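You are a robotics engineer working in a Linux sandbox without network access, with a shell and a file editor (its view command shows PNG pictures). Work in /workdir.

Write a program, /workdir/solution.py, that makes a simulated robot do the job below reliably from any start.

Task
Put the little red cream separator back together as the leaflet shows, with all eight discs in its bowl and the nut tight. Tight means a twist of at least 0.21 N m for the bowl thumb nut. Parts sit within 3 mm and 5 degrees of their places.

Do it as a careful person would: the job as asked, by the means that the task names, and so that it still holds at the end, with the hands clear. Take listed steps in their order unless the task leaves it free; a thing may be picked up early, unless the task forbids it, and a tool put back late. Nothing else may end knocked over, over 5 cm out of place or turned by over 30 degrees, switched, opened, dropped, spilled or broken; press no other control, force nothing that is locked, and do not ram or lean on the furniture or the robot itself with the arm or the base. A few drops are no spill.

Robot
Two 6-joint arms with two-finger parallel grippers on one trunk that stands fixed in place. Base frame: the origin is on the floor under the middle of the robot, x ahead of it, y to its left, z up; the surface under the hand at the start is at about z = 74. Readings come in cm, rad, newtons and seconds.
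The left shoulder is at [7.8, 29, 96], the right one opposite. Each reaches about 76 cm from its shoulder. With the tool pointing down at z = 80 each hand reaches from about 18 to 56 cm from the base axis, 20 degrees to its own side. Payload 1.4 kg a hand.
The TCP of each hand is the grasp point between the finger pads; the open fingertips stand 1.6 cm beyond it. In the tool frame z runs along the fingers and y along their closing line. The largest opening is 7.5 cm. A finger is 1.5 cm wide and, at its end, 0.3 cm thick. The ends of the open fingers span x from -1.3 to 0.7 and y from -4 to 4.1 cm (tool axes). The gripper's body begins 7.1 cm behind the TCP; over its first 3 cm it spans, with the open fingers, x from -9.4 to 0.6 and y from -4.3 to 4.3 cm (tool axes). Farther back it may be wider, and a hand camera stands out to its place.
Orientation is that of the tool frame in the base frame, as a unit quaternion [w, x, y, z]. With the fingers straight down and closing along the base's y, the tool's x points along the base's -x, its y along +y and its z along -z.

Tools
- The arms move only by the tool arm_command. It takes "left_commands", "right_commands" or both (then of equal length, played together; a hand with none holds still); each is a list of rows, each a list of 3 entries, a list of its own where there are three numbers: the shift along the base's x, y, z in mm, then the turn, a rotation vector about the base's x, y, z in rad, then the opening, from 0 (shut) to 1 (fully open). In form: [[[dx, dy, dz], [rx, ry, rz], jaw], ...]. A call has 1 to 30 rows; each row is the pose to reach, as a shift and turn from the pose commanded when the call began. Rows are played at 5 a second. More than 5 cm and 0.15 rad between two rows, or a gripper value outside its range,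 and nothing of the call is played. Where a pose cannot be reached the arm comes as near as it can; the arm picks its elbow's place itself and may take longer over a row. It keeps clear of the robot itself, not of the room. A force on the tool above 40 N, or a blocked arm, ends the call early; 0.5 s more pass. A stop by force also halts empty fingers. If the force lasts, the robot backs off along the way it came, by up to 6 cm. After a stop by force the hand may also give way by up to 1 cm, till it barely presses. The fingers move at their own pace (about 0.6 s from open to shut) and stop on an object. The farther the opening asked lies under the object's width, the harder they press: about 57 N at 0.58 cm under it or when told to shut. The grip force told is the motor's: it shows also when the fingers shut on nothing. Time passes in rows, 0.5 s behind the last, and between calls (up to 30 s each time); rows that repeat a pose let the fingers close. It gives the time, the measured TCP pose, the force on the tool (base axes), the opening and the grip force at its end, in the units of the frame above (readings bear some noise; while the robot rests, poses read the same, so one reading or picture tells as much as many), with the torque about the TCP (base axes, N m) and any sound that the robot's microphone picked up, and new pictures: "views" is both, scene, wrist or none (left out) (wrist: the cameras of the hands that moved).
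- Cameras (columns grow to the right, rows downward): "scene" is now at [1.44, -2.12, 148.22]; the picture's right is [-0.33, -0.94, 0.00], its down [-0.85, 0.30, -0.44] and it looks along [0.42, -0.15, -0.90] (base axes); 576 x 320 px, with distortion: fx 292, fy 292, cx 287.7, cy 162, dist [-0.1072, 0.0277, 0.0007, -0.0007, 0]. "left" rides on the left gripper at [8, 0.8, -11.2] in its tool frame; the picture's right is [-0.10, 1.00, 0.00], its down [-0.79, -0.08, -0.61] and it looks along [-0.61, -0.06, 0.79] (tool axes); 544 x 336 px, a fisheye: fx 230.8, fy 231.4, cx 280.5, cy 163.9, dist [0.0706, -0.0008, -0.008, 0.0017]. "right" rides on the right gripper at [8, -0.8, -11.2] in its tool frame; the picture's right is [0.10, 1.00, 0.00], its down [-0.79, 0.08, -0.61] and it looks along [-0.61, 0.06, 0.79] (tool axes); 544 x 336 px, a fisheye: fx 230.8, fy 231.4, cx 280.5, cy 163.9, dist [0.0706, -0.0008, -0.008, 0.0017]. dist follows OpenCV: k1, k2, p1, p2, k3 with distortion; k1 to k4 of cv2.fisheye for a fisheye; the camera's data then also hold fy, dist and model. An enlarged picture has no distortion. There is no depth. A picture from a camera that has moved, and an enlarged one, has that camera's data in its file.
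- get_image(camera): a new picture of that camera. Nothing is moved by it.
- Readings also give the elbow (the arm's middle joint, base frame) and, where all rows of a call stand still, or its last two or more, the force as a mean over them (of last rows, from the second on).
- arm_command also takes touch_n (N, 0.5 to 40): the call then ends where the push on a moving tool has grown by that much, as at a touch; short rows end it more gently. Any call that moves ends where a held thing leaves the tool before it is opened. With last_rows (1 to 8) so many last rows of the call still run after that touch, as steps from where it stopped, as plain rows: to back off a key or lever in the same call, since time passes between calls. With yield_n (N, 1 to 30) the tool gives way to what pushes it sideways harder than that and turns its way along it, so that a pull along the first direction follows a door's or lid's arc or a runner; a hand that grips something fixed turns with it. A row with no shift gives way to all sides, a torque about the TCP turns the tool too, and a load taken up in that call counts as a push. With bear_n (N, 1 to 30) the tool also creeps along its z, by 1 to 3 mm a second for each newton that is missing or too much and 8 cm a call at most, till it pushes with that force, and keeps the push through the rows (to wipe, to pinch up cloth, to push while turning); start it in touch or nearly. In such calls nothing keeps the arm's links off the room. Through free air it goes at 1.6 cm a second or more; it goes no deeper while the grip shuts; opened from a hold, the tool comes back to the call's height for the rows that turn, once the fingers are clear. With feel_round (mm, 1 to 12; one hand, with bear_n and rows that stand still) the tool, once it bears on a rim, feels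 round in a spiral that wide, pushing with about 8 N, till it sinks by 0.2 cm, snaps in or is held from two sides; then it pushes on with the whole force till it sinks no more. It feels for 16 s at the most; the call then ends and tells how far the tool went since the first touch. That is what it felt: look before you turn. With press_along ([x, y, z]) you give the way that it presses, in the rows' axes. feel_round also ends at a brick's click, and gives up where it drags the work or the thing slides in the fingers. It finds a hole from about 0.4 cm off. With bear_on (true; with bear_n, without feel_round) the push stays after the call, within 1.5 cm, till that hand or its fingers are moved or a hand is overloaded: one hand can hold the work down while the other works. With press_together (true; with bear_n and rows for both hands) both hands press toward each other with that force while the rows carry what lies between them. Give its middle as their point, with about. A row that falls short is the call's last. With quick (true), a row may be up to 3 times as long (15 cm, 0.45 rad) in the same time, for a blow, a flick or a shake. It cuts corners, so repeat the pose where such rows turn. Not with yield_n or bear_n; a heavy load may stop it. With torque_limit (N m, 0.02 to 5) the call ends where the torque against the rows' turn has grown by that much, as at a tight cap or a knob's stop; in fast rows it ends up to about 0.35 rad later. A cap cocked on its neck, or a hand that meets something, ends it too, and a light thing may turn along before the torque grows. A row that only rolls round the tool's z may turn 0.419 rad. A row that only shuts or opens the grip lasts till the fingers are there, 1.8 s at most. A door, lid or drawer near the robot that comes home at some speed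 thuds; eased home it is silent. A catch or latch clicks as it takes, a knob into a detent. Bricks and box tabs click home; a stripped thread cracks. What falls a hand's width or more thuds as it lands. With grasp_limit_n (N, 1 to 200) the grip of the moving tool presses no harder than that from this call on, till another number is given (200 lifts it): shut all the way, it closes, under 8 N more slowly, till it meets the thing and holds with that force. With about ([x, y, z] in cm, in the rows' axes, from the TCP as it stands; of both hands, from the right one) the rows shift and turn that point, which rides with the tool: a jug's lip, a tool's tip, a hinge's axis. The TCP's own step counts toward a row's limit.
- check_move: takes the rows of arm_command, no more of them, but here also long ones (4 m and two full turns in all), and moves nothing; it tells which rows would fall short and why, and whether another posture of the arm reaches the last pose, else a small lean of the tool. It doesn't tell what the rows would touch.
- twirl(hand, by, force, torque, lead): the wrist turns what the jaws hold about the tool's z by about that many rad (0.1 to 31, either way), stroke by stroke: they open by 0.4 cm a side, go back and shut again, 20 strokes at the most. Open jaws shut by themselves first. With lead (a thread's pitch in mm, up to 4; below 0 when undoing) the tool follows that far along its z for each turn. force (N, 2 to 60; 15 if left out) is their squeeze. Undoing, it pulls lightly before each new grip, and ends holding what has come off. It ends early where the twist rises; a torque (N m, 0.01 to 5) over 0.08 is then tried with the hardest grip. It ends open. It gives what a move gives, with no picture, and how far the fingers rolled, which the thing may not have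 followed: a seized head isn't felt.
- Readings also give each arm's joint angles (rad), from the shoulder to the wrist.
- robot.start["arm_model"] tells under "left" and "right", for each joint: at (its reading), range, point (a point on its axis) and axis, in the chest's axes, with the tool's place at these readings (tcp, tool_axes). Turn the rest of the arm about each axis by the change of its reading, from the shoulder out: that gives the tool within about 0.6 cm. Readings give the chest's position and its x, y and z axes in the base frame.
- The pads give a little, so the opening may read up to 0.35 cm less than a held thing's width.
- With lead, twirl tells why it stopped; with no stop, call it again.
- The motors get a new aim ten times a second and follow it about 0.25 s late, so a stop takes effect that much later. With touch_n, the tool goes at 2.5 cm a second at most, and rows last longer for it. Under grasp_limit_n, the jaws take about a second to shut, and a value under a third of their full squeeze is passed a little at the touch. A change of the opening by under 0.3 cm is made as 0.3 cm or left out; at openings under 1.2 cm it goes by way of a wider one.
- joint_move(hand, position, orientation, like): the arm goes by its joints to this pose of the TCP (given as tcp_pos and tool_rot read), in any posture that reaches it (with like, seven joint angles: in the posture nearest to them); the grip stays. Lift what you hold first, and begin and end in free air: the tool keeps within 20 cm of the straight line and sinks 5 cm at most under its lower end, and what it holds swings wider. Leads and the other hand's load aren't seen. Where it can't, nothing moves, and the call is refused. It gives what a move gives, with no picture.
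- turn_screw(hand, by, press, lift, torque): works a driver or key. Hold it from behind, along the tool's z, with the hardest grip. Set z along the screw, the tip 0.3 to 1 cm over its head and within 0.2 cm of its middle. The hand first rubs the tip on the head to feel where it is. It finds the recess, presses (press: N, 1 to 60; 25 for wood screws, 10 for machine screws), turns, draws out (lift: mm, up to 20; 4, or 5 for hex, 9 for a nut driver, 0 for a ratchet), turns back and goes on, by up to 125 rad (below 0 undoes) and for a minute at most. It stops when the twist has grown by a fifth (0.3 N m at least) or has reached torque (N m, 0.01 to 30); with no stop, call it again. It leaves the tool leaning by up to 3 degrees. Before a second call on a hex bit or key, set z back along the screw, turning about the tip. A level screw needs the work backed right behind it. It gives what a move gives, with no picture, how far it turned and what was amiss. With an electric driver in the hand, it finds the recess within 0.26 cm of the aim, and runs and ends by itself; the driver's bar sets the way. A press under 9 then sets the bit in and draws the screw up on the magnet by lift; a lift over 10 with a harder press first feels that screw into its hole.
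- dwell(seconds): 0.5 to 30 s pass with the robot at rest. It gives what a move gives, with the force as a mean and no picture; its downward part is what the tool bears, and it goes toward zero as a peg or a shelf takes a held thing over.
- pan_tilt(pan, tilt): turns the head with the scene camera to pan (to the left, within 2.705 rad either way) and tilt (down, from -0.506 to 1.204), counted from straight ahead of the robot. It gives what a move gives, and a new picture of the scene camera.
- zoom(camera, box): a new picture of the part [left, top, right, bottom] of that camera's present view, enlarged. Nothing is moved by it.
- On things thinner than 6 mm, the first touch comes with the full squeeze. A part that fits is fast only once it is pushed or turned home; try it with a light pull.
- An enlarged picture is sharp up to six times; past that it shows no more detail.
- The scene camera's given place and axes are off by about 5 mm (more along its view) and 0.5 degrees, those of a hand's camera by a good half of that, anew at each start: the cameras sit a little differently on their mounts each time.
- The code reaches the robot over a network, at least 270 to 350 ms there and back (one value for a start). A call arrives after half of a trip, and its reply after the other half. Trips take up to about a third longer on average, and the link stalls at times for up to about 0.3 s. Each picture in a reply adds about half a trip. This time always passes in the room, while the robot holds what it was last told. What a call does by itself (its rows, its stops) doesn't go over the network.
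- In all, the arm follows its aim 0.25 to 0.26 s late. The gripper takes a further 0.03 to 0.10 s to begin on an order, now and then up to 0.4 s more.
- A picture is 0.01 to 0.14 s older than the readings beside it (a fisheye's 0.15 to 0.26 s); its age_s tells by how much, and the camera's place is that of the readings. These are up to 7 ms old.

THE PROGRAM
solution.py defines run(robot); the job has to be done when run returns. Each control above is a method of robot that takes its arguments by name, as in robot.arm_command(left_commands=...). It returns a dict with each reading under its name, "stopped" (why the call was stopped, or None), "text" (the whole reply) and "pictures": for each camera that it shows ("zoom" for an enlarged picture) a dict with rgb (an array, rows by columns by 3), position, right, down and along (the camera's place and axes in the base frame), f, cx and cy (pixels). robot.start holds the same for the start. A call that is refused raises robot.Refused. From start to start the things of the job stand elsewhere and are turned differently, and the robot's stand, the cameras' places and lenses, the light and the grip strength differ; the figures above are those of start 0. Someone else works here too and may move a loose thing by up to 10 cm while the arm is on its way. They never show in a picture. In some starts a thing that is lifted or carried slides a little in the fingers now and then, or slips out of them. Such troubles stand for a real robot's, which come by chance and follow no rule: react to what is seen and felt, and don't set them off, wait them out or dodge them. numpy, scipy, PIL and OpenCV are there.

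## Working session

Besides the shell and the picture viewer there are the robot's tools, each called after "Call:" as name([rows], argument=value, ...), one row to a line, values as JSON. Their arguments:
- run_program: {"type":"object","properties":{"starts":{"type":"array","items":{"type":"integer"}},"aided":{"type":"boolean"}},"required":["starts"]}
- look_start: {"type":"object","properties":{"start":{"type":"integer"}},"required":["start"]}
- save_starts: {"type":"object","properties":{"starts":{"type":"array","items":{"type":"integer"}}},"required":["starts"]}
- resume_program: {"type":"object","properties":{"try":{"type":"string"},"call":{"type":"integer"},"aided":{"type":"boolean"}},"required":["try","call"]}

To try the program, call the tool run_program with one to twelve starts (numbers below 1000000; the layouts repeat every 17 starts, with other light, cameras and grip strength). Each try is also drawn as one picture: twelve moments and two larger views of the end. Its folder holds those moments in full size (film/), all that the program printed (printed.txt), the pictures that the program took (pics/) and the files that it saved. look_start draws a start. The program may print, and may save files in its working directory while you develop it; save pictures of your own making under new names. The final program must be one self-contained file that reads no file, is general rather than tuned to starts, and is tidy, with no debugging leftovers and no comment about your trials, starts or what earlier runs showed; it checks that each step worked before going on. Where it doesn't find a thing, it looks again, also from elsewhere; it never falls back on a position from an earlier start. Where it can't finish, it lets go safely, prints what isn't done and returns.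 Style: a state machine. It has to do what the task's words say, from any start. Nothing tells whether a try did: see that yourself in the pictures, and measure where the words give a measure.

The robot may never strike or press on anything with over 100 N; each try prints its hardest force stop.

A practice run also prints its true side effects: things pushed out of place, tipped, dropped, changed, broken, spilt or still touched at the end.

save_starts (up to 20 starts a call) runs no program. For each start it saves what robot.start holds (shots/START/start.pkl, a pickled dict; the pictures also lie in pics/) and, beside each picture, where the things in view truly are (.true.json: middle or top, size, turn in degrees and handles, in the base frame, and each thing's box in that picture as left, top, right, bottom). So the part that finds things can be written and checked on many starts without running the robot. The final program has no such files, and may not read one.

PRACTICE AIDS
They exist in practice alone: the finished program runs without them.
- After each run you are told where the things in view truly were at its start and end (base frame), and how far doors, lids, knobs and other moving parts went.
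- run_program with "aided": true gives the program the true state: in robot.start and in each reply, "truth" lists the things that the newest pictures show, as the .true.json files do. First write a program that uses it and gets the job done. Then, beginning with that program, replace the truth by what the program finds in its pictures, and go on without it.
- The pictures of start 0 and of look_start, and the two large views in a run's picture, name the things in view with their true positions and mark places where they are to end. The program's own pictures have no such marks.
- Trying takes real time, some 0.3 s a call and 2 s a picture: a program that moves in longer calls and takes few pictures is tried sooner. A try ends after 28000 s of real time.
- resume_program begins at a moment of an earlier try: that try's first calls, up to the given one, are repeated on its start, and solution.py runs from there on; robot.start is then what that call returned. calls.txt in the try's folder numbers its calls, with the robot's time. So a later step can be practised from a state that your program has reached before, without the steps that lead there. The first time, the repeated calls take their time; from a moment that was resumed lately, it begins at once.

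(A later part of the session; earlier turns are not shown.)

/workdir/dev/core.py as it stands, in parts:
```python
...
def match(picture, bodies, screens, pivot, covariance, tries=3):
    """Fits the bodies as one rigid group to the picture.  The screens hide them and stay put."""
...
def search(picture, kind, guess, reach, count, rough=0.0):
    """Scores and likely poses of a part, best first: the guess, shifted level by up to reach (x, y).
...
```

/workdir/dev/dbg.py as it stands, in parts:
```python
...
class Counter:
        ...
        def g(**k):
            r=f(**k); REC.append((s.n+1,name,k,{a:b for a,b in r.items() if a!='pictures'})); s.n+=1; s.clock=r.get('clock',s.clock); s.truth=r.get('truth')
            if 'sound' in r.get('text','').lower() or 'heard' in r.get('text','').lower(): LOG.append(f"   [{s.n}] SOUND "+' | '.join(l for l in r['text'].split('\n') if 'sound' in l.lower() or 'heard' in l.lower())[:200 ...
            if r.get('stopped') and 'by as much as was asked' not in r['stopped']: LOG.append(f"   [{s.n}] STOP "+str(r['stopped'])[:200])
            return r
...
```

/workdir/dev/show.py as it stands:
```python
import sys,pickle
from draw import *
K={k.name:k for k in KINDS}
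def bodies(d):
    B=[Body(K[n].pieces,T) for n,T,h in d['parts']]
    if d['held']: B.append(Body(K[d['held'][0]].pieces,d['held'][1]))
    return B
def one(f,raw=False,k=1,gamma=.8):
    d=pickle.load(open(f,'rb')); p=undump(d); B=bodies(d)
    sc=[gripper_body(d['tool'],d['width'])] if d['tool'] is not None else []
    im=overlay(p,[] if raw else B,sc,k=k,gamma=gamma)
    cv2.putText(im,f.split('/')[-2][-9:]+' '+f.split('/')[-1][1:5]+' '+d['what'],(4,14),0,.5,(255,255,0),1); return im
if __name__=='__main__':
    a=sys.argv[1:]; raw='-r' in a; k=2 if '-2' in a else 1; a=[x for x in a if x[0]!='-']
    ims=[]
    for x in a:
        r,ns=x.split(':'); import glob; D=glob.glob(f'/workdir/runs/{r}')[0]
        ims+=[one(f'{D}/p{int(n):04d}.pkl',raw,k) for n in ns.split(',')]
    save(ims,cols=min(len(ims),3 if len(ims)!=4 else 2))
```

```bash
cd /workdir; cat dev/src/g_job.py
```

```text
# ---------------------------------------------------------------- the job

MOST_SETBACKS = 15      # for each step
AWKWARD = 4.5           # cost of a plan over which a part is rather set down for the other arm
HOPELESS = 25.0         # and over which a fallen part is rather turned over between the hands


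class Failure(Exception):
    """The job can't go on."""


def lined_up(T, target, keep_bearing=False):
    """The target, turned about its axis to be nearest to the pose unless its bearing matters."""
    return target if keep_bearing else pose(target[:3, 3], swing(T[:3, 2], target[:3, 2]) @ T[:3, :3])


def load_of(part, plan):
    """The part in the frame of the tool that has just gripped it."""
    slip = apply(inverse(plan.arm.tool) @ part.T @ plan.hold, plan.contact) - plan.contact
    return Body(part.pieces, pose(slip * [1, 0, 1]) @ inverse(plan.hold))


class Job:
    """A state machine: each state is a method that returns the next state."""

    def __init__(self, robot):
        self.robot = robot
        self.world = World(robot)
        self.steps = list(STEPS)
        self.arm = self.part = self.plan = None
        self.load = None            # the held part, in the tool frame
        self.setbacks, self.failed_plans, self.grip_higher = 0, [], 0.0
        self.lost_at = None         # where a lost part was last known to be
        self.stroke = None          # tool poses round the nut
        self.turned = None          # how far the nut has been turned since it was put on
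        self.nut_resists = False

    def note(self, *what): pass

    @property
    def step(self):
        return self.steps[0]

    @property
    def grip(self):
        return self.plan.grip

    @property
    def support(self):
        return self.world.of_kind(self.step.on)[0]

    @property
    def held(self):
        pieces = self.load.pieces
        if self.part.kind is RING and 1 < self.arm.width < 5.4:     # it is squashed between the fingers
            across, squash = self.plan.hold[:3, 1], 1 - (self.arm.width + 0.15) / (2 * RING.shape.radius)
            pieces = [(RING.shape, pose(rotation=np.eye(3) - squash * np.outer(across, across)))]
        return Body(pieces, self.arm.tool @ self.load.T)

    def candidates(self):
        return [part for part in self.world.of_kind(self.step.kind) if not part.seated]

    def seat(self, height=0.0):
        """Where the part of this step belongs, or a pose that much higher."""
        seat = self.support.T @ pose(UP * (self.step.height + height))
        if self.step.bearing is not None:
            seat = seat @ spin(yaw_of(self.world.stand.T) + self.step.bearing - yaw_of(seat))
        return seat

    def seat_for(self, T, height=0.0):
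        """The same, turned as the part at this pose best goes there."""
        return lined_up(T, self.seat(height), self.step.bearing is not None)

    def tool_over_seat(self, height):
        """The tool's pose with the held part so high over its seat.  A wide part is aimed aside after a setback."""
        outward = unit((self.seat()[:3, 3] - self.arm.turret) * [1, 1, 0])
        shift = -self.step.short * outward
        if self.setbacks and self.part.kind.shape.radius > 5:
            shift += 0.12 * turn(UP * (self.setbacks + 1) * 80 * DEG) @ outward
        return pose(shift) @ self.seat_for(self.held.T, height) @ inverse(self.load.T)

    def off_seat(self):
        """The twist by which the part lies off its seat."""
        return twist_to(self.seat_for(self.part.T), self.part.T)

    def sits(self):
        return np.all(sizes(self.off_seat()) < (0.3, self.step.play, self.step.lean * DEG))

    def clear_height(self):
        """Height over the seat at which the part passes over the tower."""
        return max(part.top for part in self.world.tower) - self.seat()[2, 3] + 1.2

    def lowest(self):
        """How near over its seat the held part is brought; the fingertips that reach under the ring stay clear."""
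        under = self.held.position[2] - apply(self.arm.tool, finger_points(self.arm.width))[:, 2].min()
        return self.step.drop + (max(under, 0) if self.part.kind is RING else 0)

    def can_insert(self):
        """Tells whether the hand, as it now holds the part, has reach and room at the seat."""
        world, arm = self.world, self.arm
        tools = np.array([self.tool_over_seat(height) for height in (self.lowest(), self.step.mouth + 0.8)])
        gaps = np.minimum(hand_clearance(world, arm, tools, arm.width, world.tower),
                          clearance(world, apply_all(tools, finger_points(arm.width))) + 0.3)
        self.note("room", gaps.round(2), arm.joints_for(tools)[1].round(2))
        return gaps.min() > -0.2 and arm.joints_for(tools)[1].min() > -0.03

    def grips(self, plan=None):
        """Tells by the opening whether the fingers are shut on the part."""
        width, grip = (plan.arm.width, plan.grip) if plan else (self.arm.width, self.grip)
        if self.part.kind is RING and not grip.wall:
            return 2.35 < width < 5.95
        return -0.45 < width - grip.width < 0.25

    def grip_pose(self):
        """The tool's pose at the part, with the fingertips clear of what lies under the part."""
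        goal = self.part.T @ self.plan.hold
        floor = floor_under(self.part) - 0.1
        if self.world.on_tower(self.part):
            floor = min(self.seat()[2, 3], self.part.bottom) + 0.12
        return raised(goal, max(floor - lowest_tip(goal, self.grip.width), 0) + self.grip_higher)

    def delivery(self, grip):
        """The pose to which the hand brings the part of this step, and how far it comes down to that."""
        lowest = self.step.drop + (grip.depth - grip.height) * (self.step.kind is RING)
        return self.seat(lowest), self.clear_height() - lowest + 0.5

    def plan_for(self, part, target, rise, keep_bearing):
        """The better of the two arms' ways to take the part to the target, or None."""
        plans = [best_plan(self.world, arm, part, target, rise, keep_bearing, self.failed_plans)
                 for arm in self.world.arms]
        return min(filter(None, plans), key=lambda plan: plan.cost + (plan.arm is not self.arm), default=None)

    def plan_to_seat(self, part):
        return self.plan_for(part, *self.delivery(grip_for(part)), self.step.bearing is not None)

    def plan_to_pass_on(self, direct_cost):
        """A plan to set the part down where the other arm gets at it well, if that is the better way."""
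        part, places = self.part, free_places(self.world, self.part)
        if not places or part.holder or part.kind is PLUG or len(part.pieces) > 1 or self.world.on_tower(part):
            return None
        moved = Part(part.kind, pose(places[0]))
        first, second = self.plan_for(part, moved.T, pick_rise(moved), False), self.plan_to_seat(moved)
        if first and second and max(first.cost, second.cost + 2.5) < direct_cost:
            return replace(first, to_seat=False)
        return None

    def plan_to_rack(self):
        """A plan to lay the fallen ring on its bars again or, failing that, on a free place; or None."""
        places = [body.position + UP * RING.rest for body in self.world.fixtures if body.pieces is BARS]
        plans = (self.plan_for(self.part, pose(place), 3.5, False)
                 for place in places + free_places(self.world, self.part)[:1])
        return next((replace(plan, to_seat=False) for plan in plans if plan), None)

    def plan_to_give(self):
        """A plan to pick a fallen part up and hold it out to the other hand, or None."""
        plans = [best_giving(self.world, arm, self.part, *self.delivery(GRIPS[self.part.kind]), self.failed_plans)
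                 for arm in self.world.arms]
        return min(filter(None, plans), key=lambda plan: plan.cost, default=None)

    def choose_plan(self):
        """How the part is best taken: straight to its seat, by way of another place, or from hand to hand."""
        if grip_for(self.part) is PINCH:
            return self.plan_to_rack()
        plan = self.plan_to_seat(self.part)
        if not plan or plan.cost > AWKWARD:
            plan = self.plan_to_pass_on(plan.cost if plan else np.inf) or plan
        if self.part.lean > 40 * DEG and (not plan or plan.cost > HOPELESS):
            plan = self.plan_to_give() or plan
        return plan

    def setback(self, what):
        """Counts an attempt at this step that has failed."""
        self.note("setback", what)
        self.setbacks += 1
        if self.setbacks >= MOST_SETBACKS:
            raise Failure(f"the {self.step.kind.name} {what}")

    # ------------------------------------------------------------ moves

    def travel(self, arm, goal, **options):
        if arm.move(route(self.world, arm, goal, self.load if arm is self.arm else None), **options):
            raise Blocked

    def rise(self, height):
        self.arm.move([(raised(self.arm.tool, height), True, BRISK)])

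    def park(self, arm):
        if np.linalg.norm((arm.tool - arm.parked())[:3, 3]) > 3:
            self.travel(arm, arm.parked())

    def take_over(self, arm):
        """Makes this arm the one that works."""
        for other in self.world.arms:
            if other is not arm:
                self.arm = other
                self.park(other)
        self.arm = arm
        if not arm.calibrated:
            self.calibrate(arm)

    def overlook(self, aside, back, turned, tilt):
        """Brings the hand high over the table, short of a point beside the stand, and turns it inward (degrees)."""
        arm, side = self.arm, np.sign(self.arm.turret[1])
        height = max(body.top for body in self.world.bodies()) + 10
        way = (self.world.stand.position + [0, side * aside, 0] - arm.turret) * [1, 1, 0]
        place = arm.turret * [1, 1, 0] + unit(way) * min(np.linalg.norm(way) - back, 44) + UP * min(height, 102)
        heading = np.arctan2(way[1], way[0]) - side * turned * DEG
        arm.move(route(self.world, arm, pose(place, tool_axes(heading, tilt * DEG))), FULL_OPENING)

    def calibrate(self, arm):
        """Looks at the table from a few sides to learn the arm's errors."""
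        fingers_found, views = False, 0
        for view in ((22, 8, 25, 15), (5, 9, -20, 25), (15, 14, 0, 20), (10, 5, 10, 30), (30, 10, 0, 20)):
            self.overlook(*view)
            fingers_found = fingers_found or arm.find_fingers()
            views += fingers_found and self.world.locate_camera(arm.look_round())
            self.note("calibrate", arm.side, fingers_found, views)
            if views == 2:
                arm.calibrated = True
                return
        raise Failure(f"the {arm.side} hand's camera can't find its bearings")

    def come_to_view(self, part):
        """Brings the hand that best gets there over the part's place.  Returns whether one does."""
        view = best_view(self.world, part, self.setbacks)
        if view:
            self.take_over(view[0])
            self.travel(*view, opening=FULL_OPENING)
        return bool(view)

    def look_at(self, part):
        """A close picture of the part's place, or None."""
        around = part.middle + Lathe.revolve((part.kind.shape.radius + 3.5, 0), HEADINGS)
        return self.arm.look(np.vstack([part.points(), around])) if self.come_to_view(part) else None

    def receive(self, plan):
        """The other hand comes and grips the part that is held out.  Returns the part in its tool frame, or None."""
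        world, taker, part = self.world, plan.arm, Part(self.part.kind, self.held.T)
        world.belief.renew(part, spread(0.3, 3 * DEG), self.arm.camera_rates(part.position))
        self.travel(taker, backed(part.T @ plan.hold, STAND_OFF), opening=plan.grip.opening)
        for back in (3.0, 0.0):
            picture = taker.look(part.points())
            fit = world.observe(picture, part, tries=5)
            self.note("receive", picture, fit)
            if fit.support < part.good_fit:
                return None
            for _ in range(2):
                if taker.move([(backed(part.T @ plan.hold, back), True, SLOW)]):
                    return None
        self.note("at grip", twist_to(part.T @ plan.hold, taker.tool))
        taker.set_opening(0, 2, grasp_limit_n=plan.grip.force)
        self.note("closed", taker.width)
        return load_of(part, plan) if self.grips(plan) else None

    def lower(self, height, speed):
        """Lowers the held part to a height over its seat; the soft arm limits the push.  Returns the height reached."""
        self.arm.move([(self.tool_over_seat(height), True, speed)], free=False)
        self.note("descend", height, twist_to(self.tool_over_seat(0), self.arm.tool))
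        return (self.held.position - self.seat()[:3, 3])[2]

    @staticmethod
    def let_go(arm, opening, rise):
        """Opens the hand and draws it up."""
        arm.set_opening(opening, 2)
        arm.move([(raised(arm.tool, 1.5), True, SLOW), (raised(arm.tool, rise), True, BRISK)])

    # ------------------------------------------------------------ measurements

    def measure_tower(self, body):
        """Measures the tower in a picture that holds the body, too.  Returns the picture and whether it was seen."""
        rim = self.world.rim
        crown = rim.points()
        picture = self.arm.look(np.vstack([body.points(), crown[crown[:, 2] > rim.top - 0.5]]))
        marks = dict.fromkeys([rim, self.support, self.world.tower[-1]])
        fits = [self.world.observe(picture, mark, [body]) for mark in marks]
        self.note("tower", fits)
        return picture, any(fit.support > GOOD_FIT for fit in fits)

    def measure_load(self, picture):
        """Measures how the part sits in the fingers; it may have swung round between them.  Returns if it was seen."""
        arm, held, good_fit = self.arm, self.held, self.part.good_fit
        pivot, screens = apply(arm.tool, self.plan.contact), self.world.screens(picture, [held])

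        def fitted(angle, scale):
            body = Body(held.pieces, motion(np.r_[0, 0, 0, angle * arm.tool[:3, 1]], pivot) @ held.T)
            prior = spread(np.array([0.2, 0.04, 0.2]) * scale, np.array([1, 3, 1]) * scale * DEG, arm.tool[:3, :3])
            fit = match(picture, [body], screens, pivot, prior, tries=3)
            return fit, Body(held.pieces, motion(fit.twist, pivot) @ body.T)

        fit, body = fitted(0, 1)
        if fit.support < 0.5:
            swings = np.arange(-90, 91, 15) * DEG if self.part.kind.tumbles else [0]
            options = [(fit, body)] + [fitted(angle, 3) for angle in swings]
            fit, body = max(options, key=lambda option: option[0].support > good_fit and
                            coverage(picture, option[1], screens)[0] - 0.05 * sizes(twist_to(held.T, option[1].T))[2])
        if fit.support > good_fit:
            self.load.T = inverse(arm.tool) @ body.T
        self.note("measure", picture, fit, twist_to(held.T, body.T))
        return fit.support > good_fit
< truncated lines 301-536 >
...  self.park(leaver)
        finally:
            world.bracing = {}
        if not load:
            self.setback("can't be passed from hand to hand")
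        return self.carry if load and plan.cost < np.inf else self.put_back

    def carry(self):
        if self.plan.target is None:
            return self.hand_over
        if not self.plan.to_seat:
            self.part.T = self.plan.target
            return self.put_back
        self.travel(self.arm, self.seat_for(self.plan.target, self.clear_height()) @ inverse(self.load.T))
        return self.align

    def align(self):
        """Lines the part up with its seat and brings it to just over the seat's mouth."""
        seen = self.measure_held()
        if not all(seen):
            self.rise(2.0)
            seen = self.measure_held()
        if not seen[0]:
            return self.look_for_tower
        if not (seen[1] and self.can_insert()):
            self.setback("is not held fit for its seat")
            if not seen[1]:
                self.part.doubt()
            return self.put_back
        self.arm.move([(self.tool_over_seat(self.clear_height() - 0.3), True, SLOW),
                       (self.tool_over_seat(self.step.mouth + 0.8), True, 1.0)])
        return self.aim

    def aim(self):
        height = self.step.mouth + 0.8
        for _ in range(3):
            self.measure_held()
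            if not self.can_insert():
                self.setback("sits badly in the fingers")
                return self.put_back
            goal = self.tool_over_seat(height)
            level, _, askew = sizes(twist_to(self.held.T, goal @ self.load.T))
            self.arm.settle(goal, (0.07, 0.35))
            self.note("aim", level, askew / DEG, twist_to(self.held.T, self.seat_for(self.held.T, height)))
            if level < 0.4 and askew < 3 * DEG:
                break
        return self.insert

    def insert(self):
        """Lowers the part.  Where it lands on a rim, it is lifted and aimed anew."""
        step = self.step
        if step.drop:
            stages = [(self.lowest(), self.lowest() + (0.9 if step.kind is RING else 0.55))]
        else:
            stages = [(-step.push, np.clip(step.mouth / 2, 0.35, 0.6))]
        if step.mouth - 1.1 > stages[0][0] + 0.5:
            stages.insert(0, (step.mouth - 1.1, step.mouth - 0.5))
        for (height, bar), speed in zip(stages, (SLOW, 1.0)):
            reached = self.lower(height, speed)
            if reached > bar or step.kind is NUT and level_distance(self.held.position, self.seat()[:3, 3]) > 0.14:
                self.setback("does not go onto its seat")
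                self.arm.move([(self.tool_over_seat(max(step.mouth, reached) + 0.8), True, SLOW)])
                return self.aim
        if step.kind is RING:
            self.arm.settle(self.tool_over_seat(height), (0.1, 0.2), 2)
            self.note("settled", twist_to(self.tool_over_seat(0), self.arm.tool))
        return self.release

    def release(self):
        if self.load:
            self.part.T, self.load = self.held.T, None
        rise = self.clear_height() + 0.5 - self.off_seat()[2]
        self.let_go(self.arm, self.grip.opening, max(rise, pick_rise(self.part)))
        return self.verify

    def verify(self):
        """Looks whether the part sits on its seat; if not, it is taken up again."""
        seen = self.measure_placed()
        if not (seen and self.sits()):
            self.rise(2.5)
            seen = self.measure_placed()
        if not (seen or self.come_to_view(self.part) and self.measure_placed()):
            self.setback("is not seen on its seat")
            return self.look_around
        if not self.sits():
            self.setback("does not sit right")
            part, centred = self.part, np.all(sizes(self.off_seat()) < (0.5, 1.5, 7 * DEG))
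            if centred and part.kind is NUT and self.off_seat()[2] < -0.5:      # upside down, it slides over the thread
                part.T = part.T @ pose(UP * NUT.shape.height, turn([np.pi, 0, 0]))
            return self.nudge if centred and part.kind is RING else self.choose
        return self.brace if self.part.kind is NUT else self.next_step

    def nudge(self):
        """The ring has caught on the edge of its step: the fingers shut on the flange under it and so push it home."""
        best = best_nudge(self.world, self.part, self.seat(), self.setbacks)
        if not best:
            return self.choose
        arm, hold = best
        self.note("nudge", arm.side, angle_between(hold[:3, 2], -UP) / DEG, hold[:3, 1] @ self.seat()[:3, :3].T)
        self.take_over(arm)
        self.travel(arm, raised(self.seat() @ hold, 3.5), opening=NUDGE.opening)
        if self.measure_tower(self.part)[1]:
            arm.settle(raised(self.seat() @ hold, 1.5), (0.1, 0.5))
            arm.move([(self.seat() @ hold, True, SLOW)], free=False)
            self.note("descend", twist_to(self.seat() @ hold, arm.tool))
            arm.set_opening(0, 2, grasp_limit_n=NUDGE.force)
            self.note("closed", arm.width, twist_to(self.seat() @ hold, arm.tool))
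            self.let_go(arm, NUDGE.opening, self.clear_height() + 0.5)
        return self.verify

    def next_step(self):
        self.part.seated = True
        self.setbacks, self.failed_plans, self.grip_higher, self.turned = 0, [], 0.0, None
        self.world.doubts, self.lost_at = [], None
        self.steps.pop(0)
        return self.choose

    # ------------------------------------------------------------ states: tightening the nut

    def nut_frame(self):
        """The pose of the nut for which the fingers are set; they cover it all along the thread."""
        return self.seat(0.2 - THREAD)

    def brace(self):
        """One hand takes hold of the hood, for the bowl spins freely on its spindle."""
        world, hood = self.world, self.world.of_kind(HOOD)[0]
        self.turned = self.turned or 0.0
        best = best_brace(world, hood, self.nut_frame(), world.tower + [self.part])
        if not best:
            raise Failure("the hands can't get at the bowl to tighten the nut")
        arm, hold, turner = best
        self.note("brace", arm.side, angle_between(hold[:3, 2], -UP) / DEG)
        if not turner.calibrated:
            self.take_over(turner)
        self.take_over(arm)
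        for height in (5.0, 2.0):
            self.travel(arm, raised(hood.T @ hold, height), opening=FULL_OPENING)
            picture = arm.look(np.vstack([hood.points(), self.part.points(), raised(hood.T, -3)[:3, 3]]))
            fits = [world.observe(picture, part, tries=3) for part in (world.stand, hood)]
            self.note("hover", picture, fits)
            if max(fit.support for fit in fits) < GOOD_FIT:
                self.setback("can't be tightened, for the bowl is not seen")
                self.park(arm)
                world.find_tower()
                return self.brace
        arm.move([(hood.T @ hold, True, 0.8)])
        arm.settle(hood.T @ hold, (0.08, 0.3))
        self.note("at grip", twist_to(hood.T @ hold, arm.tool))
        arm.set_opening(0, 2, grasp_limit_n=30)
        self.note("closed", arm.width, twist_to(hood.T @ hold, arm.tool))
        if abs(arm.width - GRIPS[HOOD].width) > 0.45:
            self.let_go(arm, FULL_OPENING, 5.0)
            self.setback("can't be tightened, for the bowl is not held")
            return self.brace
        arm.move([(raised(hood.T @ hold, -1.0), True, SLOW)], free=False)
        self.note("descend", twist_to(hood.T @ hold, arm.tool))
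        world.bracing, self.arm = {arm: (arm.tool, arm.width)}, turner
        self.stroke = best_stroke(world, turner, self.nut_frame(), world.tower + [self.part])[1]
        if self.stroke is None:
            raise Blocked
        self.note("stroke", turner.side, len(self.stroke), angle_between(self.stroke[0][:3, 2], -UP) / DEG)
        return self.reach_nut

    def leave_bowl(self):
        """Both hands let go, the one at the nut first."""
        self.let_go(self.arm, self.grip.opening, 4.0)
        self.arm.move(route(self.world, self.arm, self.arm.parked()))
        (self.arm,), self.world.bracing = self.world.bracing, {}
        self.arm.move([(self.arm.tool, True, SLOW)], free=False)
        self.let_go(self.arm, FULL_OPENING, 7.0)

    def reach_nut(self):
        """The other hand comes over the nut and looks how far it has run down."""
        self.travel(self.arm, raised(self.nut_frame() @ self.stroke[0], 3.5), opening=self.grip.opening)
        seen = self.measure_placed(-self.off_seat()[2])
        depth = -self.off_seat()[2]
        self.note("turns", self.turned / TURN, depth)
        if self.turned > 4 * TURN and depth < 0.15 or self.turned < TURN and not seen:
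            self.setback("does not take the thread")
            self.leave_bowl()
            self.turned = None
            return self.choose
        if self.turned > 12 * TURN:
            self.setback("does not get tight")
        return self.tighten if self.nut_resists or self.turned > 8.5 * TURN else self.screw

    def twist(self, angle, force, torque, speed):
        """Turns the nut stroke by stroke, clockwise for an angle over 0.  Returns whether it met the torque."""
        arm, goal, sense = self.arm, self.turned + angle, int(np.sign(angle))
        tools = self.nut_frame() @ self.stroke[::sense]
        while (goal - self.turned) * sense > 15 * DEG:
            arm.move([(tools[0], True, 0.8)])
            arm.settle(tools[0], (0.12, 0.25), 2)
            arm.set_opening(0, 2, grasp_limit_n=force)
            self.note("closed", arm.width, arm.torque)
            if not self.grips():
                raise Slipped
            for piece in [tools] if speed == FAST else np.array_split(tools[1:], len(tools) // 2):
                legs = [(raised(tool, -0.5), True, speed) for tool in piece]
                stopped = arm.move(legs, free=False, torque_limit=torque) or ""
                resists = "torque" in stopped or sense * arm.torque[2] > torque + FRICTION
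                self.note("twist", arm.width, arm.torque, twist_to(piece[-1], arm.tool))
                if stopped or resists:
                    break
            reached = int(np.argmin([sizes(twist_to(arm.tool, tool))[2] for tool in tools]))
            self.turned += sense * reached * (HEADINGS[1] - HEADINGS[0])
            arm.set_opening(self.grip.opening, 2)
            arm.move([(tool, True, FAST) for tool in tools[reached::-1]])
            if resists:
                return True
            if stopped:
                raise Blocked
        return False

    def screw(self):
        """Runs the nut down the thread."""
        self.nut_resists = self.twist(2 * TURN, 25, 0.18, FAST)
        return self.reach_nut

    def tighten(self):
        """Turns slowly with the hardest grip.  The nut is tight when it resists twice at the same place."""
        self.nut_resists = self.twist(TURN / 2, 60, TIGHT, 1.0)
        place = self.turned
        if not (self.nut_resists and self.twist(TURN / 8, 60, TIGHT, 1.0) and self.turned - place < 35 * DEG):
            return self.reach_nut
        if self.turned < 4 * TURN and self.off_seat()[2] > -0.35:
            return self.unscrew
        self.leave_bowl()
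        return self.next_step

    def unscrew(self):
        """The nut has jammed at the top of the thread: it is turned back to let it start anew."""
        self.setback("jams on the thread")
        self.twist(-self.turned - TURN / 2, 60, 2 * TIGHT, FAST)
        self.turned, self.nut_resists = 0.0, False
        return self.reach_nut

    # ------------------------------------------------------------ states: troubles and the end

    def recover(self):
        """The part has slipped out of the fingers, unless it has only given way in them."""
        if self.load:
            with contextlib.suppress(Slipped):
                self.arm.set_opening(0, 8)
            if not self.grips():
                self.part.T, self.load = self.held.T, None
        if not self.load:
            self.let_go(self.arm, self.grip.opening, 3.5 if self.world.bracing else 2.0)
        self.setback("keeps slipping out of the fingers")
        if self.world.bracing:
            self.nut_resists = self.turned > 4 * TURN
            return self.reach_nut
        if self.load:
            return self.carry
        return self.release if self.world.on_tower(self.part) else self.look_around

    def back_off(self):
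        """The arm has met something or its own limits."""
        self.setback("can't be reached")
        if not self.plan:
            return self.choose if self.world.parts else self.survey
        if self.world.bracing:
            self.leave_bowl()
        self.rise(3.0)
        if self.turned is not None:
            return self.brace
        if self.load:
            return self.put_back if self.setbacks % 4 == 0 else self.carry
        self.failed_plans.append(self.plan)
        return self.choose

    def put_back(self):
        """Sets the held part down at its place or, if it can't rest there as it is held, on a free one."""
        world, arm, part = self.world, self.arm, self.part
        touched = world.holders_at(part.position) + world.tower * world.on_tower(part)
        if not (part.sure and part.lean < 15 * DEG
                and pose_costs(world, arm, part.T @ inverse(self.load.T), 3.0, arm.width, touched) < 20):
            part.T = resting_pose(world, arm, part, self.load)
            part.doubt()
        goal = part.T @ inverse(self.load.T)
        goal = raised(goal, max(floor_under(part) - 0.1 - lowest_tip(goal, arm.width), 0))
        arm.move(route(world, arm, raised(goal, pick_rise(part)), self.load))
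        arm.settle(raised(goal, pick_rise(part)), (0.1, 0.4))
        arm.move([(goal, True, SLOW)], free=False)
        self.load = None
        self.let_go(arm, self.grip.opening, pick_rise(part))
        world.put_down(part)
        self.failed_plans.append(self.plan)
        return self.choose

    def finish(self):
        for arm in self.world.arms:
            self.arm = arm
            self.park(arm)

    def give_up(self, reason):
        """Lets go of everything safely and tells what is left to do."""
        for needed, action in ((self.world.bracing, self.leave_bowl), (self.load, self.put_back),
                               (self.world.parts, self.finish)):
            if needed:
                with contextlib.suppress(Blocked, Slipped, self.robot.Refused):
                    action()
        print(f"Stopped: {reason}.  Not done:", ", ".join(step.kind.name for step in self.steps))


def run(robot):
    job = Job(robot)
    state = job.survey
    while state:
        try:
            state = state()
        except Slipped:
            state = job.recover
        except (Blocked, robot.Refused):
            state = job.back_off if job.steps else None
        except Failure as failure:
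            state = job.give_up(failure)
```

```bash
cd /workdir; sed -n 298,540p dev/src/g_job.py; cd dev; python3 show.py -r 036_start88:140,142,144 2>&1 | tail -3
```

```text
            self.load.T = inverse(arm.tool) @ body.T
        self.note("measure", picture, fit, twist_to(held.T, body.T))
        return fit.support > good_fit

    def measure_held(self):
        """Measures the tower and the held part.  Returns for each whether it was seen."""
        if not self.grips():
            raise Slipped
        picture, tower_seen = self.measure_tower(self.held)
        return tower_seen, self.measure_load(picture)

    def measure_placed(self, depth=0.0):
        """Measures the part that was let go, so deep under its seat or higher.  Returns whether it was seen."""
        world, part = self.world, self.part
        part.T = expected = lined_up(part.T, self.seat(-depth))
        middle = part.middle
        if part in world.parts:
            world.take_out(part)
        picture, _ = self.measure_tower(part)
        world.parts.append(part)

        def fit_at(guess, scale):
            part.T = guess
            level = 0.03 if part.kind in (DISC, DIVIDER) else 0.12      # the tube guides these closely
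            noise = spread(np.array([level, level, 0.2]) * scale, [2 * DEG * scale, 2 * DEG * scale, part.kind.turns])
            world.belief.renew(part, noise, self.support.rates(part.position))
            return world.fit(picture, part, tries=3)

        def likely(fit):
            """A leaning part has to show its outline and its colour well; for an upright one less will do."""
            body = Body(part.pieces, motion(fit.twist, part.middle) @ part.T)
            share = picture.coloured(picture.project(body.surface(picture.eye)), part.kind.colour).mean()
            offset = body.middle - middle
            if body.lean < 4 * DEG and np.linalg.norm(offset) < 0.3:
                shown = fit.support > 0.33 and share + fit.support > 0.65
            else:
                shown = fit.support > GOOD_FIT and share > 0.2 + 0.1 * (body.lean > 8 * DEG)
            return shown and -self.step.under < offset[2] < self.step.mouth + 1

        stuck = [raised(expected, height) for height in np.arange(0, self.step.mouth + 0.7, 1.2)]
        if part.kind in (RING, NUT, FLOAT):
            stuck += [pose(middle - Body(part.pieces, T).middle) @ T
                      for T in part.kind.attitudes() if 0.3 < T[2, 2] < 1]
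        support, best = 0.0, None
        for scale, guesses in ((1, [expected]), (1, [raised(expected, 0.3)]), (3, stuck)):
            for guess in guesses if support < GOOD_FIT else ():
                fit = fit_at(guess, scale)[2]
                if fit.support > support and likely(fit):
                    support, best = fit.support, (guess, scale)
        part.T = expected
        if best:
            world.take_in(picture, *fit_at(*best))
        self.note("verify", picture, [(support, best[1])] if best else [], self.off_seat())
        return bool(best)

    # ------------------------------------------------------------ states: finding the parts

    def survey(self):
        world = self.world
        for arm in world.arms:
            arm.move([(arm.parked(), False, FAST)])
        for pan in (0.0, 0.6, -0.7):
            for _, guess in search(world.head.aim(pan, 1.0), STAND, pose((45, 0, MAT)), (30, 55), 2):
                centre = guess[:3, 3]
                pictures = [world.head.look(centre + [1, 0, 1], 60)]
                world.admit(world.sightings(pictures[0], STAND, centre, (6, 6), False))
                if world.parts:
                    world.stand.seated, world.leaflet = True, Body(LEAFLET, world.stand.T)
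                    pictures += [world.head.look(centre + [ahead, aside, 1], 60)
                                 for ahead in (-8, 9) for aside in (25, -30)]
                    complete = world.find_in(pictures, centre, (28, 60))
                    for part in world.parts:
                        part.sure |= bool(part.lean < 15 * DEG)
                    return self.choose if complete else self.look_elsewhere
        raise Failure("the stand is not found")

    def inspect(self):
        """Looks from close by which way up the part lies."""
        picture = self.look_at(self.part)
        found = picture and self.world.identify(picture, self.part)
        self.note("inspect", picture, found, *[(part.middle, part.lean / DEG) for part in self.world.parts[-1:]])
        if not found:
            self.setback("is not where it seemed to be")
        return self.choose if found else self.look_around

    def look_around(self):
        """Looks for a lost part near its last place, with the scene camera and then from close by."""
        world, kind = self.world, self.part.kind
        if self.part in world.parts:
            world.take_out(self.part)
            world.doubts.append(self.part.middle)
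        if self.part.sure or self.lost_at is None:
            self.lost_at = self.part.middle * [1, 1, 0] + UP * MAT
        self.turned = None
        self.park(self.arm)
        picture = world.head.look(self.lost_at, 50)
        found = world.find_in([picture], self.lost_at, (14, 14))
        self.note("around", picture, found, *[(part.middle, part.lean / DEG) for part in world.parts[-1:]])
        if not found and kind.tumbles:
            picture = self.look_at(Part(kind, pose(self.lost_at)))
            found = picture and world.find_in([picture], self.lost_at, (8, 8))
            self.note("near", picture, found, *[(part.middle, part.lean / DEG) for part in world.parts[-1:]])
        return self.choose if found else self.look_elsewhere

    def look_elsewhere(self):
        """Searches the whole table with the scene camera."""
        world = self.world
        for arm in world.arms:
            self.park(arm)
        for offset in ((-14, 34), (14, 34), (-14, -42), (12, -42), (-14, 0), (14, 0), (0, 58), (0, -64)):
            centre = world.stand.position + (*offset, 1)
            picture = world.head.look(centre, 60)
            self.note("elsewhere", picture, [kind.name for kind in world.missing()])
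            if world.find_in([picture], centre, (20, 30)):
                return self.choose
        return self.look_closely

    def look_closely(self):
        """Looks with the hand cameras into the places that are hidden from the scene camera."""
        world = self.world
        for arm in world.arms:
            self.take_over(arm)
            for view in ((18, 0, 40, 25), (38, 8, 0, 25)):
                self.overlook(*view)
                pictures = [arm.look_round(), arm.enlarged((172, 100), 100), arm.enlarged((372, 100), 100)]
                self.note("closely", pictures[0], [kind.name for kind in world.missing()])
                if world.find_in(pictures, arm.tool[:3, 3] * [1, 1, 0] + [8, 0, MAT], (24, 28)):
                    return self.choose
        if not (self.candidates() or world.doubts):
            raise Failure(f"the {self.step.kind.name} is not found")
        world.doubts = []
        return self.choose

    def look_for_tower(self):
        """The tower is not under the hand; someone may have moved it."""
        self.setback("can't be lined up, for the separator is not seen")
        self.park(self.arm)
        found = self.world.find_tower()
        self.note("tower found", found, self.world.stand.position)
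        return self.carry if found else self.put_back

    # ------------------------------------------------------------ states: taking a part to its seat

    def choose(self):
        """Picks the part, the arm and the grip for the next step."""
        if not self.steps:
            return self.finish
        if not self.candidates():
            return self.look_elsewhere
        for self.part in sorted(self.candidates(), key=lambda part: level_distance(part.position, self.seat()[:3, 3])):
            if not (self.part.sure or self.world.on_tower(self.part)):
                return self.inspect
            plan = self.choose_plan()
            if plan:
                self.plan = plan
                needed = self.world.arms if plan.target is None else [plan.arm]
                unready = [arm for arm in needed if not arm.calibrated]
                self.take_over(unready[0] if unready else plan.arm)
                return self.choose if unready else self.approach
        self.setback("can't be brought to its place by either arm")
        return self.look_around

    def approach(self):
        """Brings the open hand over the part and measures where that is."""
        world, arm, part = self.world, self.arm, self.part
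        self.travel(arm, raised(part.T @ self.plan.hold, pick_rise(part)), opening=self.grip.opening)
        picture = arm.look(part.points())
        fit = world.observe(picture, part, tries=3)
        if fit.support < part.good_fit:
            world.belief.loosen(part, world.resting_spread(part, True))
            fit = world.observe(picture, part, tries=5)
        self.note("approach", picture, fit)
        if fit.support < part.good_fit:
            self.setback("is not where it was")
            self.failed_plans.append(self.plan)
            return self.verify if world.on_tower(part) else self.look_around
        return self.grasp

    def grasp(self):
        world, arm, part, grip = self.world, self.arm, self.part, self.grip
        goal = self.grip_pose()
        high, low = [pose((part.axis if grip.wall else UP) * height) @ part.T @ self.plan.hold
                     for height in (pick_rise(part) - 0.5, over_grip(part, grip) + grip.depth + 0.4)]
        if arm.move([(high, True, BRISK), (low, True, BRISK)]):
            raise Blocked
        arm.settle(low, (0.2, 0.6))
        arm.move([(goal, True, 0.8)], free=False)
        self.note("descend", twist_to(goal, arm.tool))
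        if arm.tool[2, 3] - goal[2, 3] < 0.7:
            arm.settle(goal, (0.12, 0.2), 2)
            if grip.press:
                arm.move([(raised(goal, -grip.press), True, SLOW)], free=False)
            self.note("at grip", twist_to(goal, arm.tool))
            arm.set_opening(0, 2, grasp_limit_n=grip.force)
            self.note("closed", arm.width)
            if self.grips():
                return self.lift
            self.grip_higher += 0.15 if arm.width > grip.width else -0.1
        self.let_go(arm, grip.opening, pick_rise(part))
        self.setback("can't be gripped")
        self.failed_plans.append(self.plan)
        world.belief.loosen(part, world.resting_spread(part, True))
        part.doubt()
        return self.verify if world.on_tower(part) else self.choose

    def lift(self):
        world, arm, part = self.world, self.arm, self.part
        world.take_out(part)
        self.load = load_of(part, self.plan)
        nearly_seated = np.all(sizes(self.off_seat()) < (0.7, self.step.mouth + 0.3, 10 * DEG))
        aside = way_out(world, arm, part)
        legs = [(pose(aside + 0.2 * UP) @ arm.tool, True, SLOW)] if aside.any() else []
        arm.move(legs + [(pose(aside + UP * (0.8 if nearly_seated else pick_rise(part))) @ arm.tool, True, 1.0)])
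        self.note("lifted", arm.width)
        if not self.grips():
            raise Slipped
        return self.aim if nearly_seated else self.carry

    def hand_over(self):
        """The hand holds a fallen part out, and the other hand takes it the right way up."""
        world, giver, kind, opening = self.world, self.arm, self.part.kind, self.grip.opening
        seen = self.measure_load(giver.look(self.held.points()))
        exchange = seen and best_exchange(world, giver, self.load, kind, *self.delivery(GRIPS[kind]))
        if not exchange:
            self.setback("can't be turned over")
            return self.put_back
        offer, plan = exchange
        self.note("offer", offer[:3, 3], offer[:3, 2], plan.cost, angle_between(plan.hold[:3, 2], -UP) / DEG)
        self.travel(giver, offer)
        world.bracing, load = {giver: (giver.tool, giver.width)}, None
        with contextlib.suppress(Blocked, Slipped, self.robot.Refused):
            load = self.receive(plan)
        if load:
            self.arm, self.plan, self.load = plan.arm, plan, load
        leaver, world.bracing = world.other_arm(self.arm), {self.arm: (self.arm.tool, self.arm.width)}
        try:
            leaver.set_opening(max(opening, plan.grip.opening), 2)
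            leaver.move([(backed(leaver.tool, STAND_OFF), True, 1.0)])
            self.park(leaver)
        finally:
            world.bracing = {}
        if not load:
            self.setback("can't be passed from hand to hand")
```

View /workdir/dev/out/a.png

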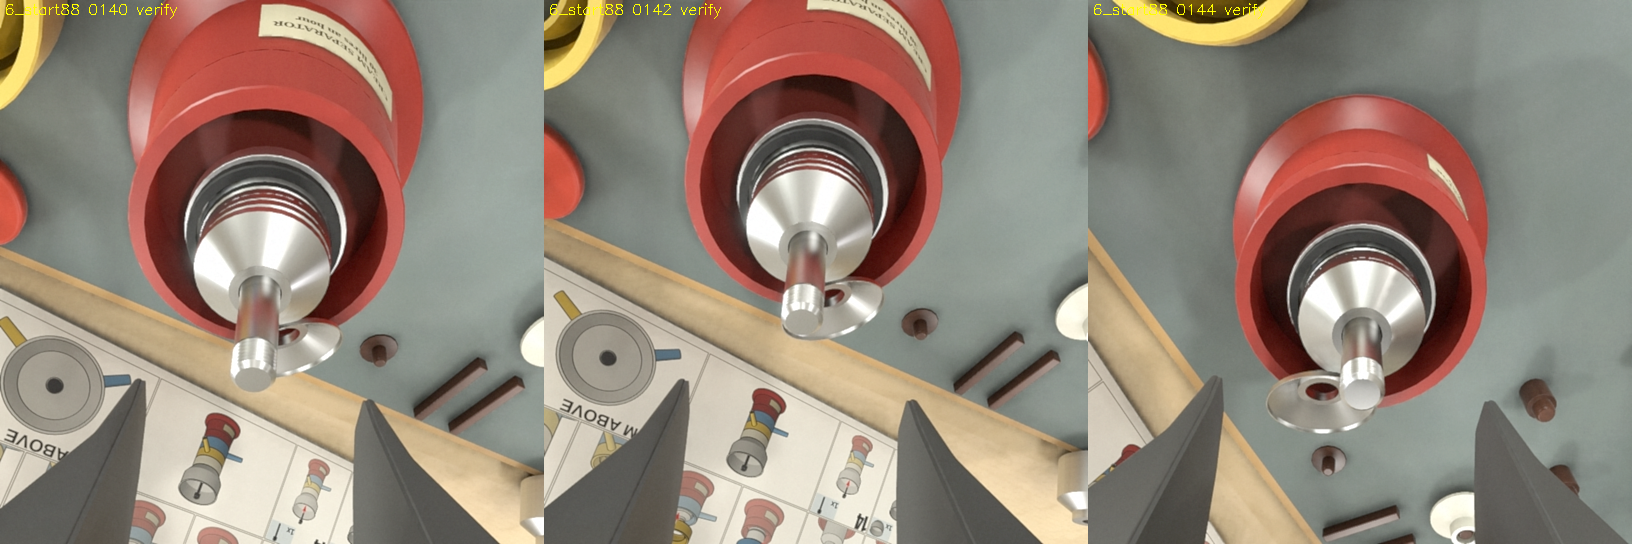

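```bash
cd /workdir; cat dev/lg.sh; cat > dev/t70.py <<'E'
import re,glob,sys,subprocess,numpy as np
rows=[]
for run in sorted(glob.glob('/workdir/runs/03[26]_start*')+glob.glob('/workdir/runs/029_start*')):
    name=run.split('/')[-1]
    L=subprocess.run(['/workdir/dev/lg.sh',name],capture_output=True,text=True).stdout.splitlines()
    kind=None
    for i,l in enumerate(L):
        m=re.match(r'== step (\d+) (\w+ \w+)',l)
        if m: kind=m.group(2)
        m=re.search(r'\[(\d+) \d+s\] descend (-?[\d.]+) \[([^\]]*)\] \[([^\]]*)\] F\[([^\]]*)\] g(\d+)',l)
        if m and kind:
            h=float(m.group(2)); o=np.array(m.group(3).split(),float)
            nxt=' | '.join(x.split('] ',1)[-1][:50] for x in L[i+1:i+8] if 'setback' in x or 'verify' in x)[:120]
            rows.append((kind,name,int(m.group(1)),h,np.hypot(*o[:2]),o[2]-h,m.group(5),nxt))
import collections
for k in sys.argv[1:]:
    R=[r for r in rows if r[0].startswith(k)]
    lat=np.array([r[4] for r in R]); dz=np.array([r[5] for r in R])
    print(k,len(R),'lat pct',np.percentile(lat,[50,90,97,99]).round(2),'dz pct',np.percentile(dz,[1,10,50,90,97,99]).round(2))
    for r in sorted(R,key=lambda r:-r[4]):
        if r[4]>.2 or r[5]>.38 and r[3]>0 or 'setback' in r[7]: print('  ',r[1],r[2],r[3],'lat %.2f dz %.2f'%r[4:6],'F',r[6],r[7])
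E
python3 dev/t70.py 'cone' 'dividing'
```

```text
#!/bin/bash
# dev/lg.sh RUN [from-pattern] : compact log
sed -n "/${2:-.}/,\$p" /workdir/runs/$1/log.txt | grep -v 'travel None' | sed 's/-0\. /0 /g; s/-0\.\]/0]/g; s/\([0-9]\)\. /\1 /g; s/\([0-9]\)\.\]/\1]/g; s/\([ [(-]\)0\./\1./g; s/  */ /g; s/\[ /[/g; s/ \]/]/g' | cut -c1-190
cone 291 lat pct [0.06 0.13 0.16 0.47] dz pct [-0.2  -0.08  0.09  0.38  0.55  0.81]
   029_start42 162 2.92 lat 0.68 dz 0.81 F 2 0 1 setback does not go onto its seat
   032_start84 215 2.92 lat 0.52 dz 0.82 F 2 -1 3 setback does not go onto its seat
   032_start70 186 2.53 lat 0.52 dz 0.81 F 2 -2 3 setback does not go onto its seat
   036_start88 137 3.31 lat 0.47 dz 0.41 F 0 0 4 verify [0 0 0] [0 0 0] | verify [0 0 0] [0 0 0] | verify [0 0 0] [0 0 0] | setback is not seen on its seat
   032_start84 135 4.47 lat 0.31 dz 0.86 F -1 -1 -1 setback does not go onto its seat
   032_start84 132 4.47 lat 0.31 dz 0.81 F 1 0 4 setback does not go onto its seat | setback does not go onto its seat
   036_start94 112 4.09 lat 0.27 dz 0.88 F 1 -1 4 setback does not go onto its seat
   036_start86 165 2.92 lat 0.23 dz 0.39 F 0 -1 1 verify .56 1 [.02 .01 .05] [.5 .6 0]
   036_start101 69 5.25 lat 0.13 dz 0.71 F -3 -2 1 setback does not go onto its seat
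   032_start84 140 4.47 lat 0.10 dz 0.41 F -6 -3 0 verify .78 .00 [-.02 -.01 .08] [.1 -.3 0]
   029_start42 94 4.47 lat 0.10 dz 0.46 F 0 0 1 verify .72 .00 [-.03 .01 .07] [0 -.4 0] T[-.82 -.7
   029_start35 152 3.7 lat 0.09 dz 0.56 F 1 -1 1 setback does not go onto its seat
   036_start90 81 5.25 lat 0.08 dz 0.43 F 0 0 1 verify .73 1 [-.01 .01 .01] [.1 -.2 0]
   036_start90 201 2.53 lat 0.08 dz 0.55 F 3 -3 1 setback does not go onto its seat
   036_start97 131 4.09 lat 0.08 dz 0.40 F 0 0 2 verify .69 1 [-.02 0 .05] [.5 -.7 0]
   029_start35 155 3.7 lat 0.08 dz 0.52 F 0 0 0 verify .76 .00 [-.06 .02 .06] [-.1 -.2 0] T[-.01 -
   029_start34 153 2.92 lat 0.07 dz 0.44 F -5 6 -1 verify .66 .00 [0 .01 .07] [.6 .3 0] T[.5 -.57 -.1
   036_start88 248 2.92 lat 0.06 dz 0.07 F 2 1 1 verify .73 1 [0 -.01 .03] [0 .2 0] | setback is not where it seemed to be
   029_start34 105 4.09 lat 0.06 dz 0.43 F 0 0 1 verify .75 .00 [0 .01 .08] [.3 -.1 0] T[.5 -.55 -.
   036_start95 100 4.47 lat 0.06 dz 0.41 F 0 0 0 verify .75 1 [0 -.01 .07] [.1 -.2 0]
   029_start50 176 2.92 lat 0.06 dz 0.57 F 1 0 1 setback does not go onto its seat
   029_start47 123 3.7 lat 0.05 dz 0.54 F 6 -4 1 setback does not go onto its seat
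   029_start37 141 3.7 lat 0.04 dz 0.09 F 0 0 1 verify .81 .00 [0 .02 .11] [.1 -.2 0] T[.27 -.01 - | setback is not where it was
   029_start48 159 5.25 lat 0.04 dz 0.55 F 4 0 2 setback does not go onto its seat
   032_start69 187 2.53 lat 0.04 dz 0.43 F -6 4 -2 verify .57 .00 [0 .02 .07] [.1 .1 0]
   036_start86 183 2.53 lat 0.04 dz 0.49 F 1 0 1 verify .61 1 [0 -.01 .01] [.4 .4 0]
   032_start84 117 4.86 lat 0.03 dz 0.42 F 1 1 2 verify .80 .00 [-.01 -.01 .07] [.3 -.3 0]
   029_start34 182 2.53 lat 0.02 dz 0.38 F 1 0 1 verify .66 .00 [.01 .01 .05] [.5 .3 0] T[.49 -.56 
   036_start97 180 2.92 lat 0.02 dz 0.53 F 3 -2 1 verify .64 1 [-.01 0 .06] [.1 .1 0]
   032_start82 74 5.25 lat 0.01 dz 0.42 F 2 1 3 verify .76 .00 [-.01 -.03 .06] [-.1 .1 0]
dividing 46 lat pct [0.07 0.16 0.39 0.48] dz pct [-0.11 -0.08  0.14  0.61  0.83  0.87]
   036_start90 225 2.15 lat 0.54 dz 0.82 F 2 -2 3 setback does not go onto its seat
   029_start38 208 2.15 lat 0.41 dz 0.68 F -5 6 1 setback does not go onto its seat
   036_start89 207 2.15 lat 0.36 dz 0.83 F 7 -6 3 setback does not go onto its seat
   029_start37 397 2.15 lat 0.13 dz 0.21 F 0 0 0 verify .50 .00 .58 1.20 .59 2.40 .58 3.60 [-.12 -. | verify .50 .00 .58 1.20 .59 2.40 .59 3.60 [-.14 -. | setback does n
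   029_start45 229 2.15 lat 0.10 dz 0.54 F 0 0 1 verify .57 .00 [-.03 .01 .08] [0 .1 0] T[.27 -.34 
   029_start37 357 2.15 lat 0.10 dz 0.04 F 2 1 0 verify .52 .00 .55 1.20 .56 2.40 .56 3.60 [-.1 -.0 | verify .54 .00 .54 1.20 .55 2.40 .54 3.60 [-.25 -. | setback does n
   029_start37 255 2.15 lat 0.09 dz 0.11 F 0 0 1 verify .47 .00 .57 1.20 .58 2.40 .52 3.60 [-.1 -.0 | verify .49 .00 .55 1.20 .55 2.40 .54 3.60 [-.1 -.0 | setback does n
   029_start41 191 2.15 lat 0.09 dz 0.41 F 0 -1 1 verify .54 .00 [-.02 -.05 .1] [.1 0 0] T[-.62 0 -.
   029_start37 372 2.15 lat 0.09 dz 0.90 F 3 1 7 setback does not go onto its seat
   032_start79 202 2.15 lat 0.08 dz 0.47 F 1 -1 1 verify .62 .00 [.02 .02 .09] [.2 .1 0]
   029_start37 270 2.15 lat 0.05 dz 0.83 F 1 0 6 setback does not go onto its seat
   029_start37 276 2.15 lat 0.05 dz 0.15 F 1 0 0 verify .44 .00 .58 1.20 .58 2.40 .58 3.60 [-.09 -. | verify .54 1.20 .54 2.40 .54 3.60 [-.11 -.07 1.65] | setback does n
   029_start37 382 2.15 lat 0.05 dz 0.11 F 0 0 2 verify .44 .00 .63 1.20 .63 2.40 .63 3.60 [-.08 -. | verify .44 .00 .59 1.20 .59 2.40 .59 3.60 [-.08 -. | setback does n
   029_start37 291 2.15 lat 0.04 dz 0.08 F 0 0 1 verify .44 .00 .51 1.20 .52 2.40 .52 3.60 [-.15 -. | verify .44 .00 .55 1.20 .55 2.40 .55 3.60 [-.11 -. | setback does n
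   029_start37 413 2.15 lat 0.03 dz 0.10 F 0 0 1 verify .45 .00 .58 1.20 .58 2.40 .58 3.60 [-.1 -.0 | verify .51 .00 .56 1.20 .56 2.40 .56 3.60 [-.21 -. | setback does n
   029_start37 305 2.15 lat 0.02 dz 0.29 F 2 0 2 verify .55 .00 .55 1.20 .56 2.40 .56 3.60 [-.11 -. | verify .55 .00 .55 1.20 .57 2.40 .57 3.60 [-.21 -. | setback does n
   029_start37 319 2.15 lat 0.01 dz 0.18 F 1 0 0 verify .57 .00 .57 1.20 .57 2.40 .57 3.60 [-.11 -. | verify .55 .00 .55 1.20 .55 2.40 .55 3.60 [-.21 -. | setback does n
   029_start37 336 2.15 lat 0.01 dz 0.12 F 1 1 2 verify .52 .00 .55 1.20 .55 2.40 .55 3.60 [-.11 -. | verify .53 .00 .53 1.20 .54 2.40 .54 3.60 [-.23 -. | setback does n
```

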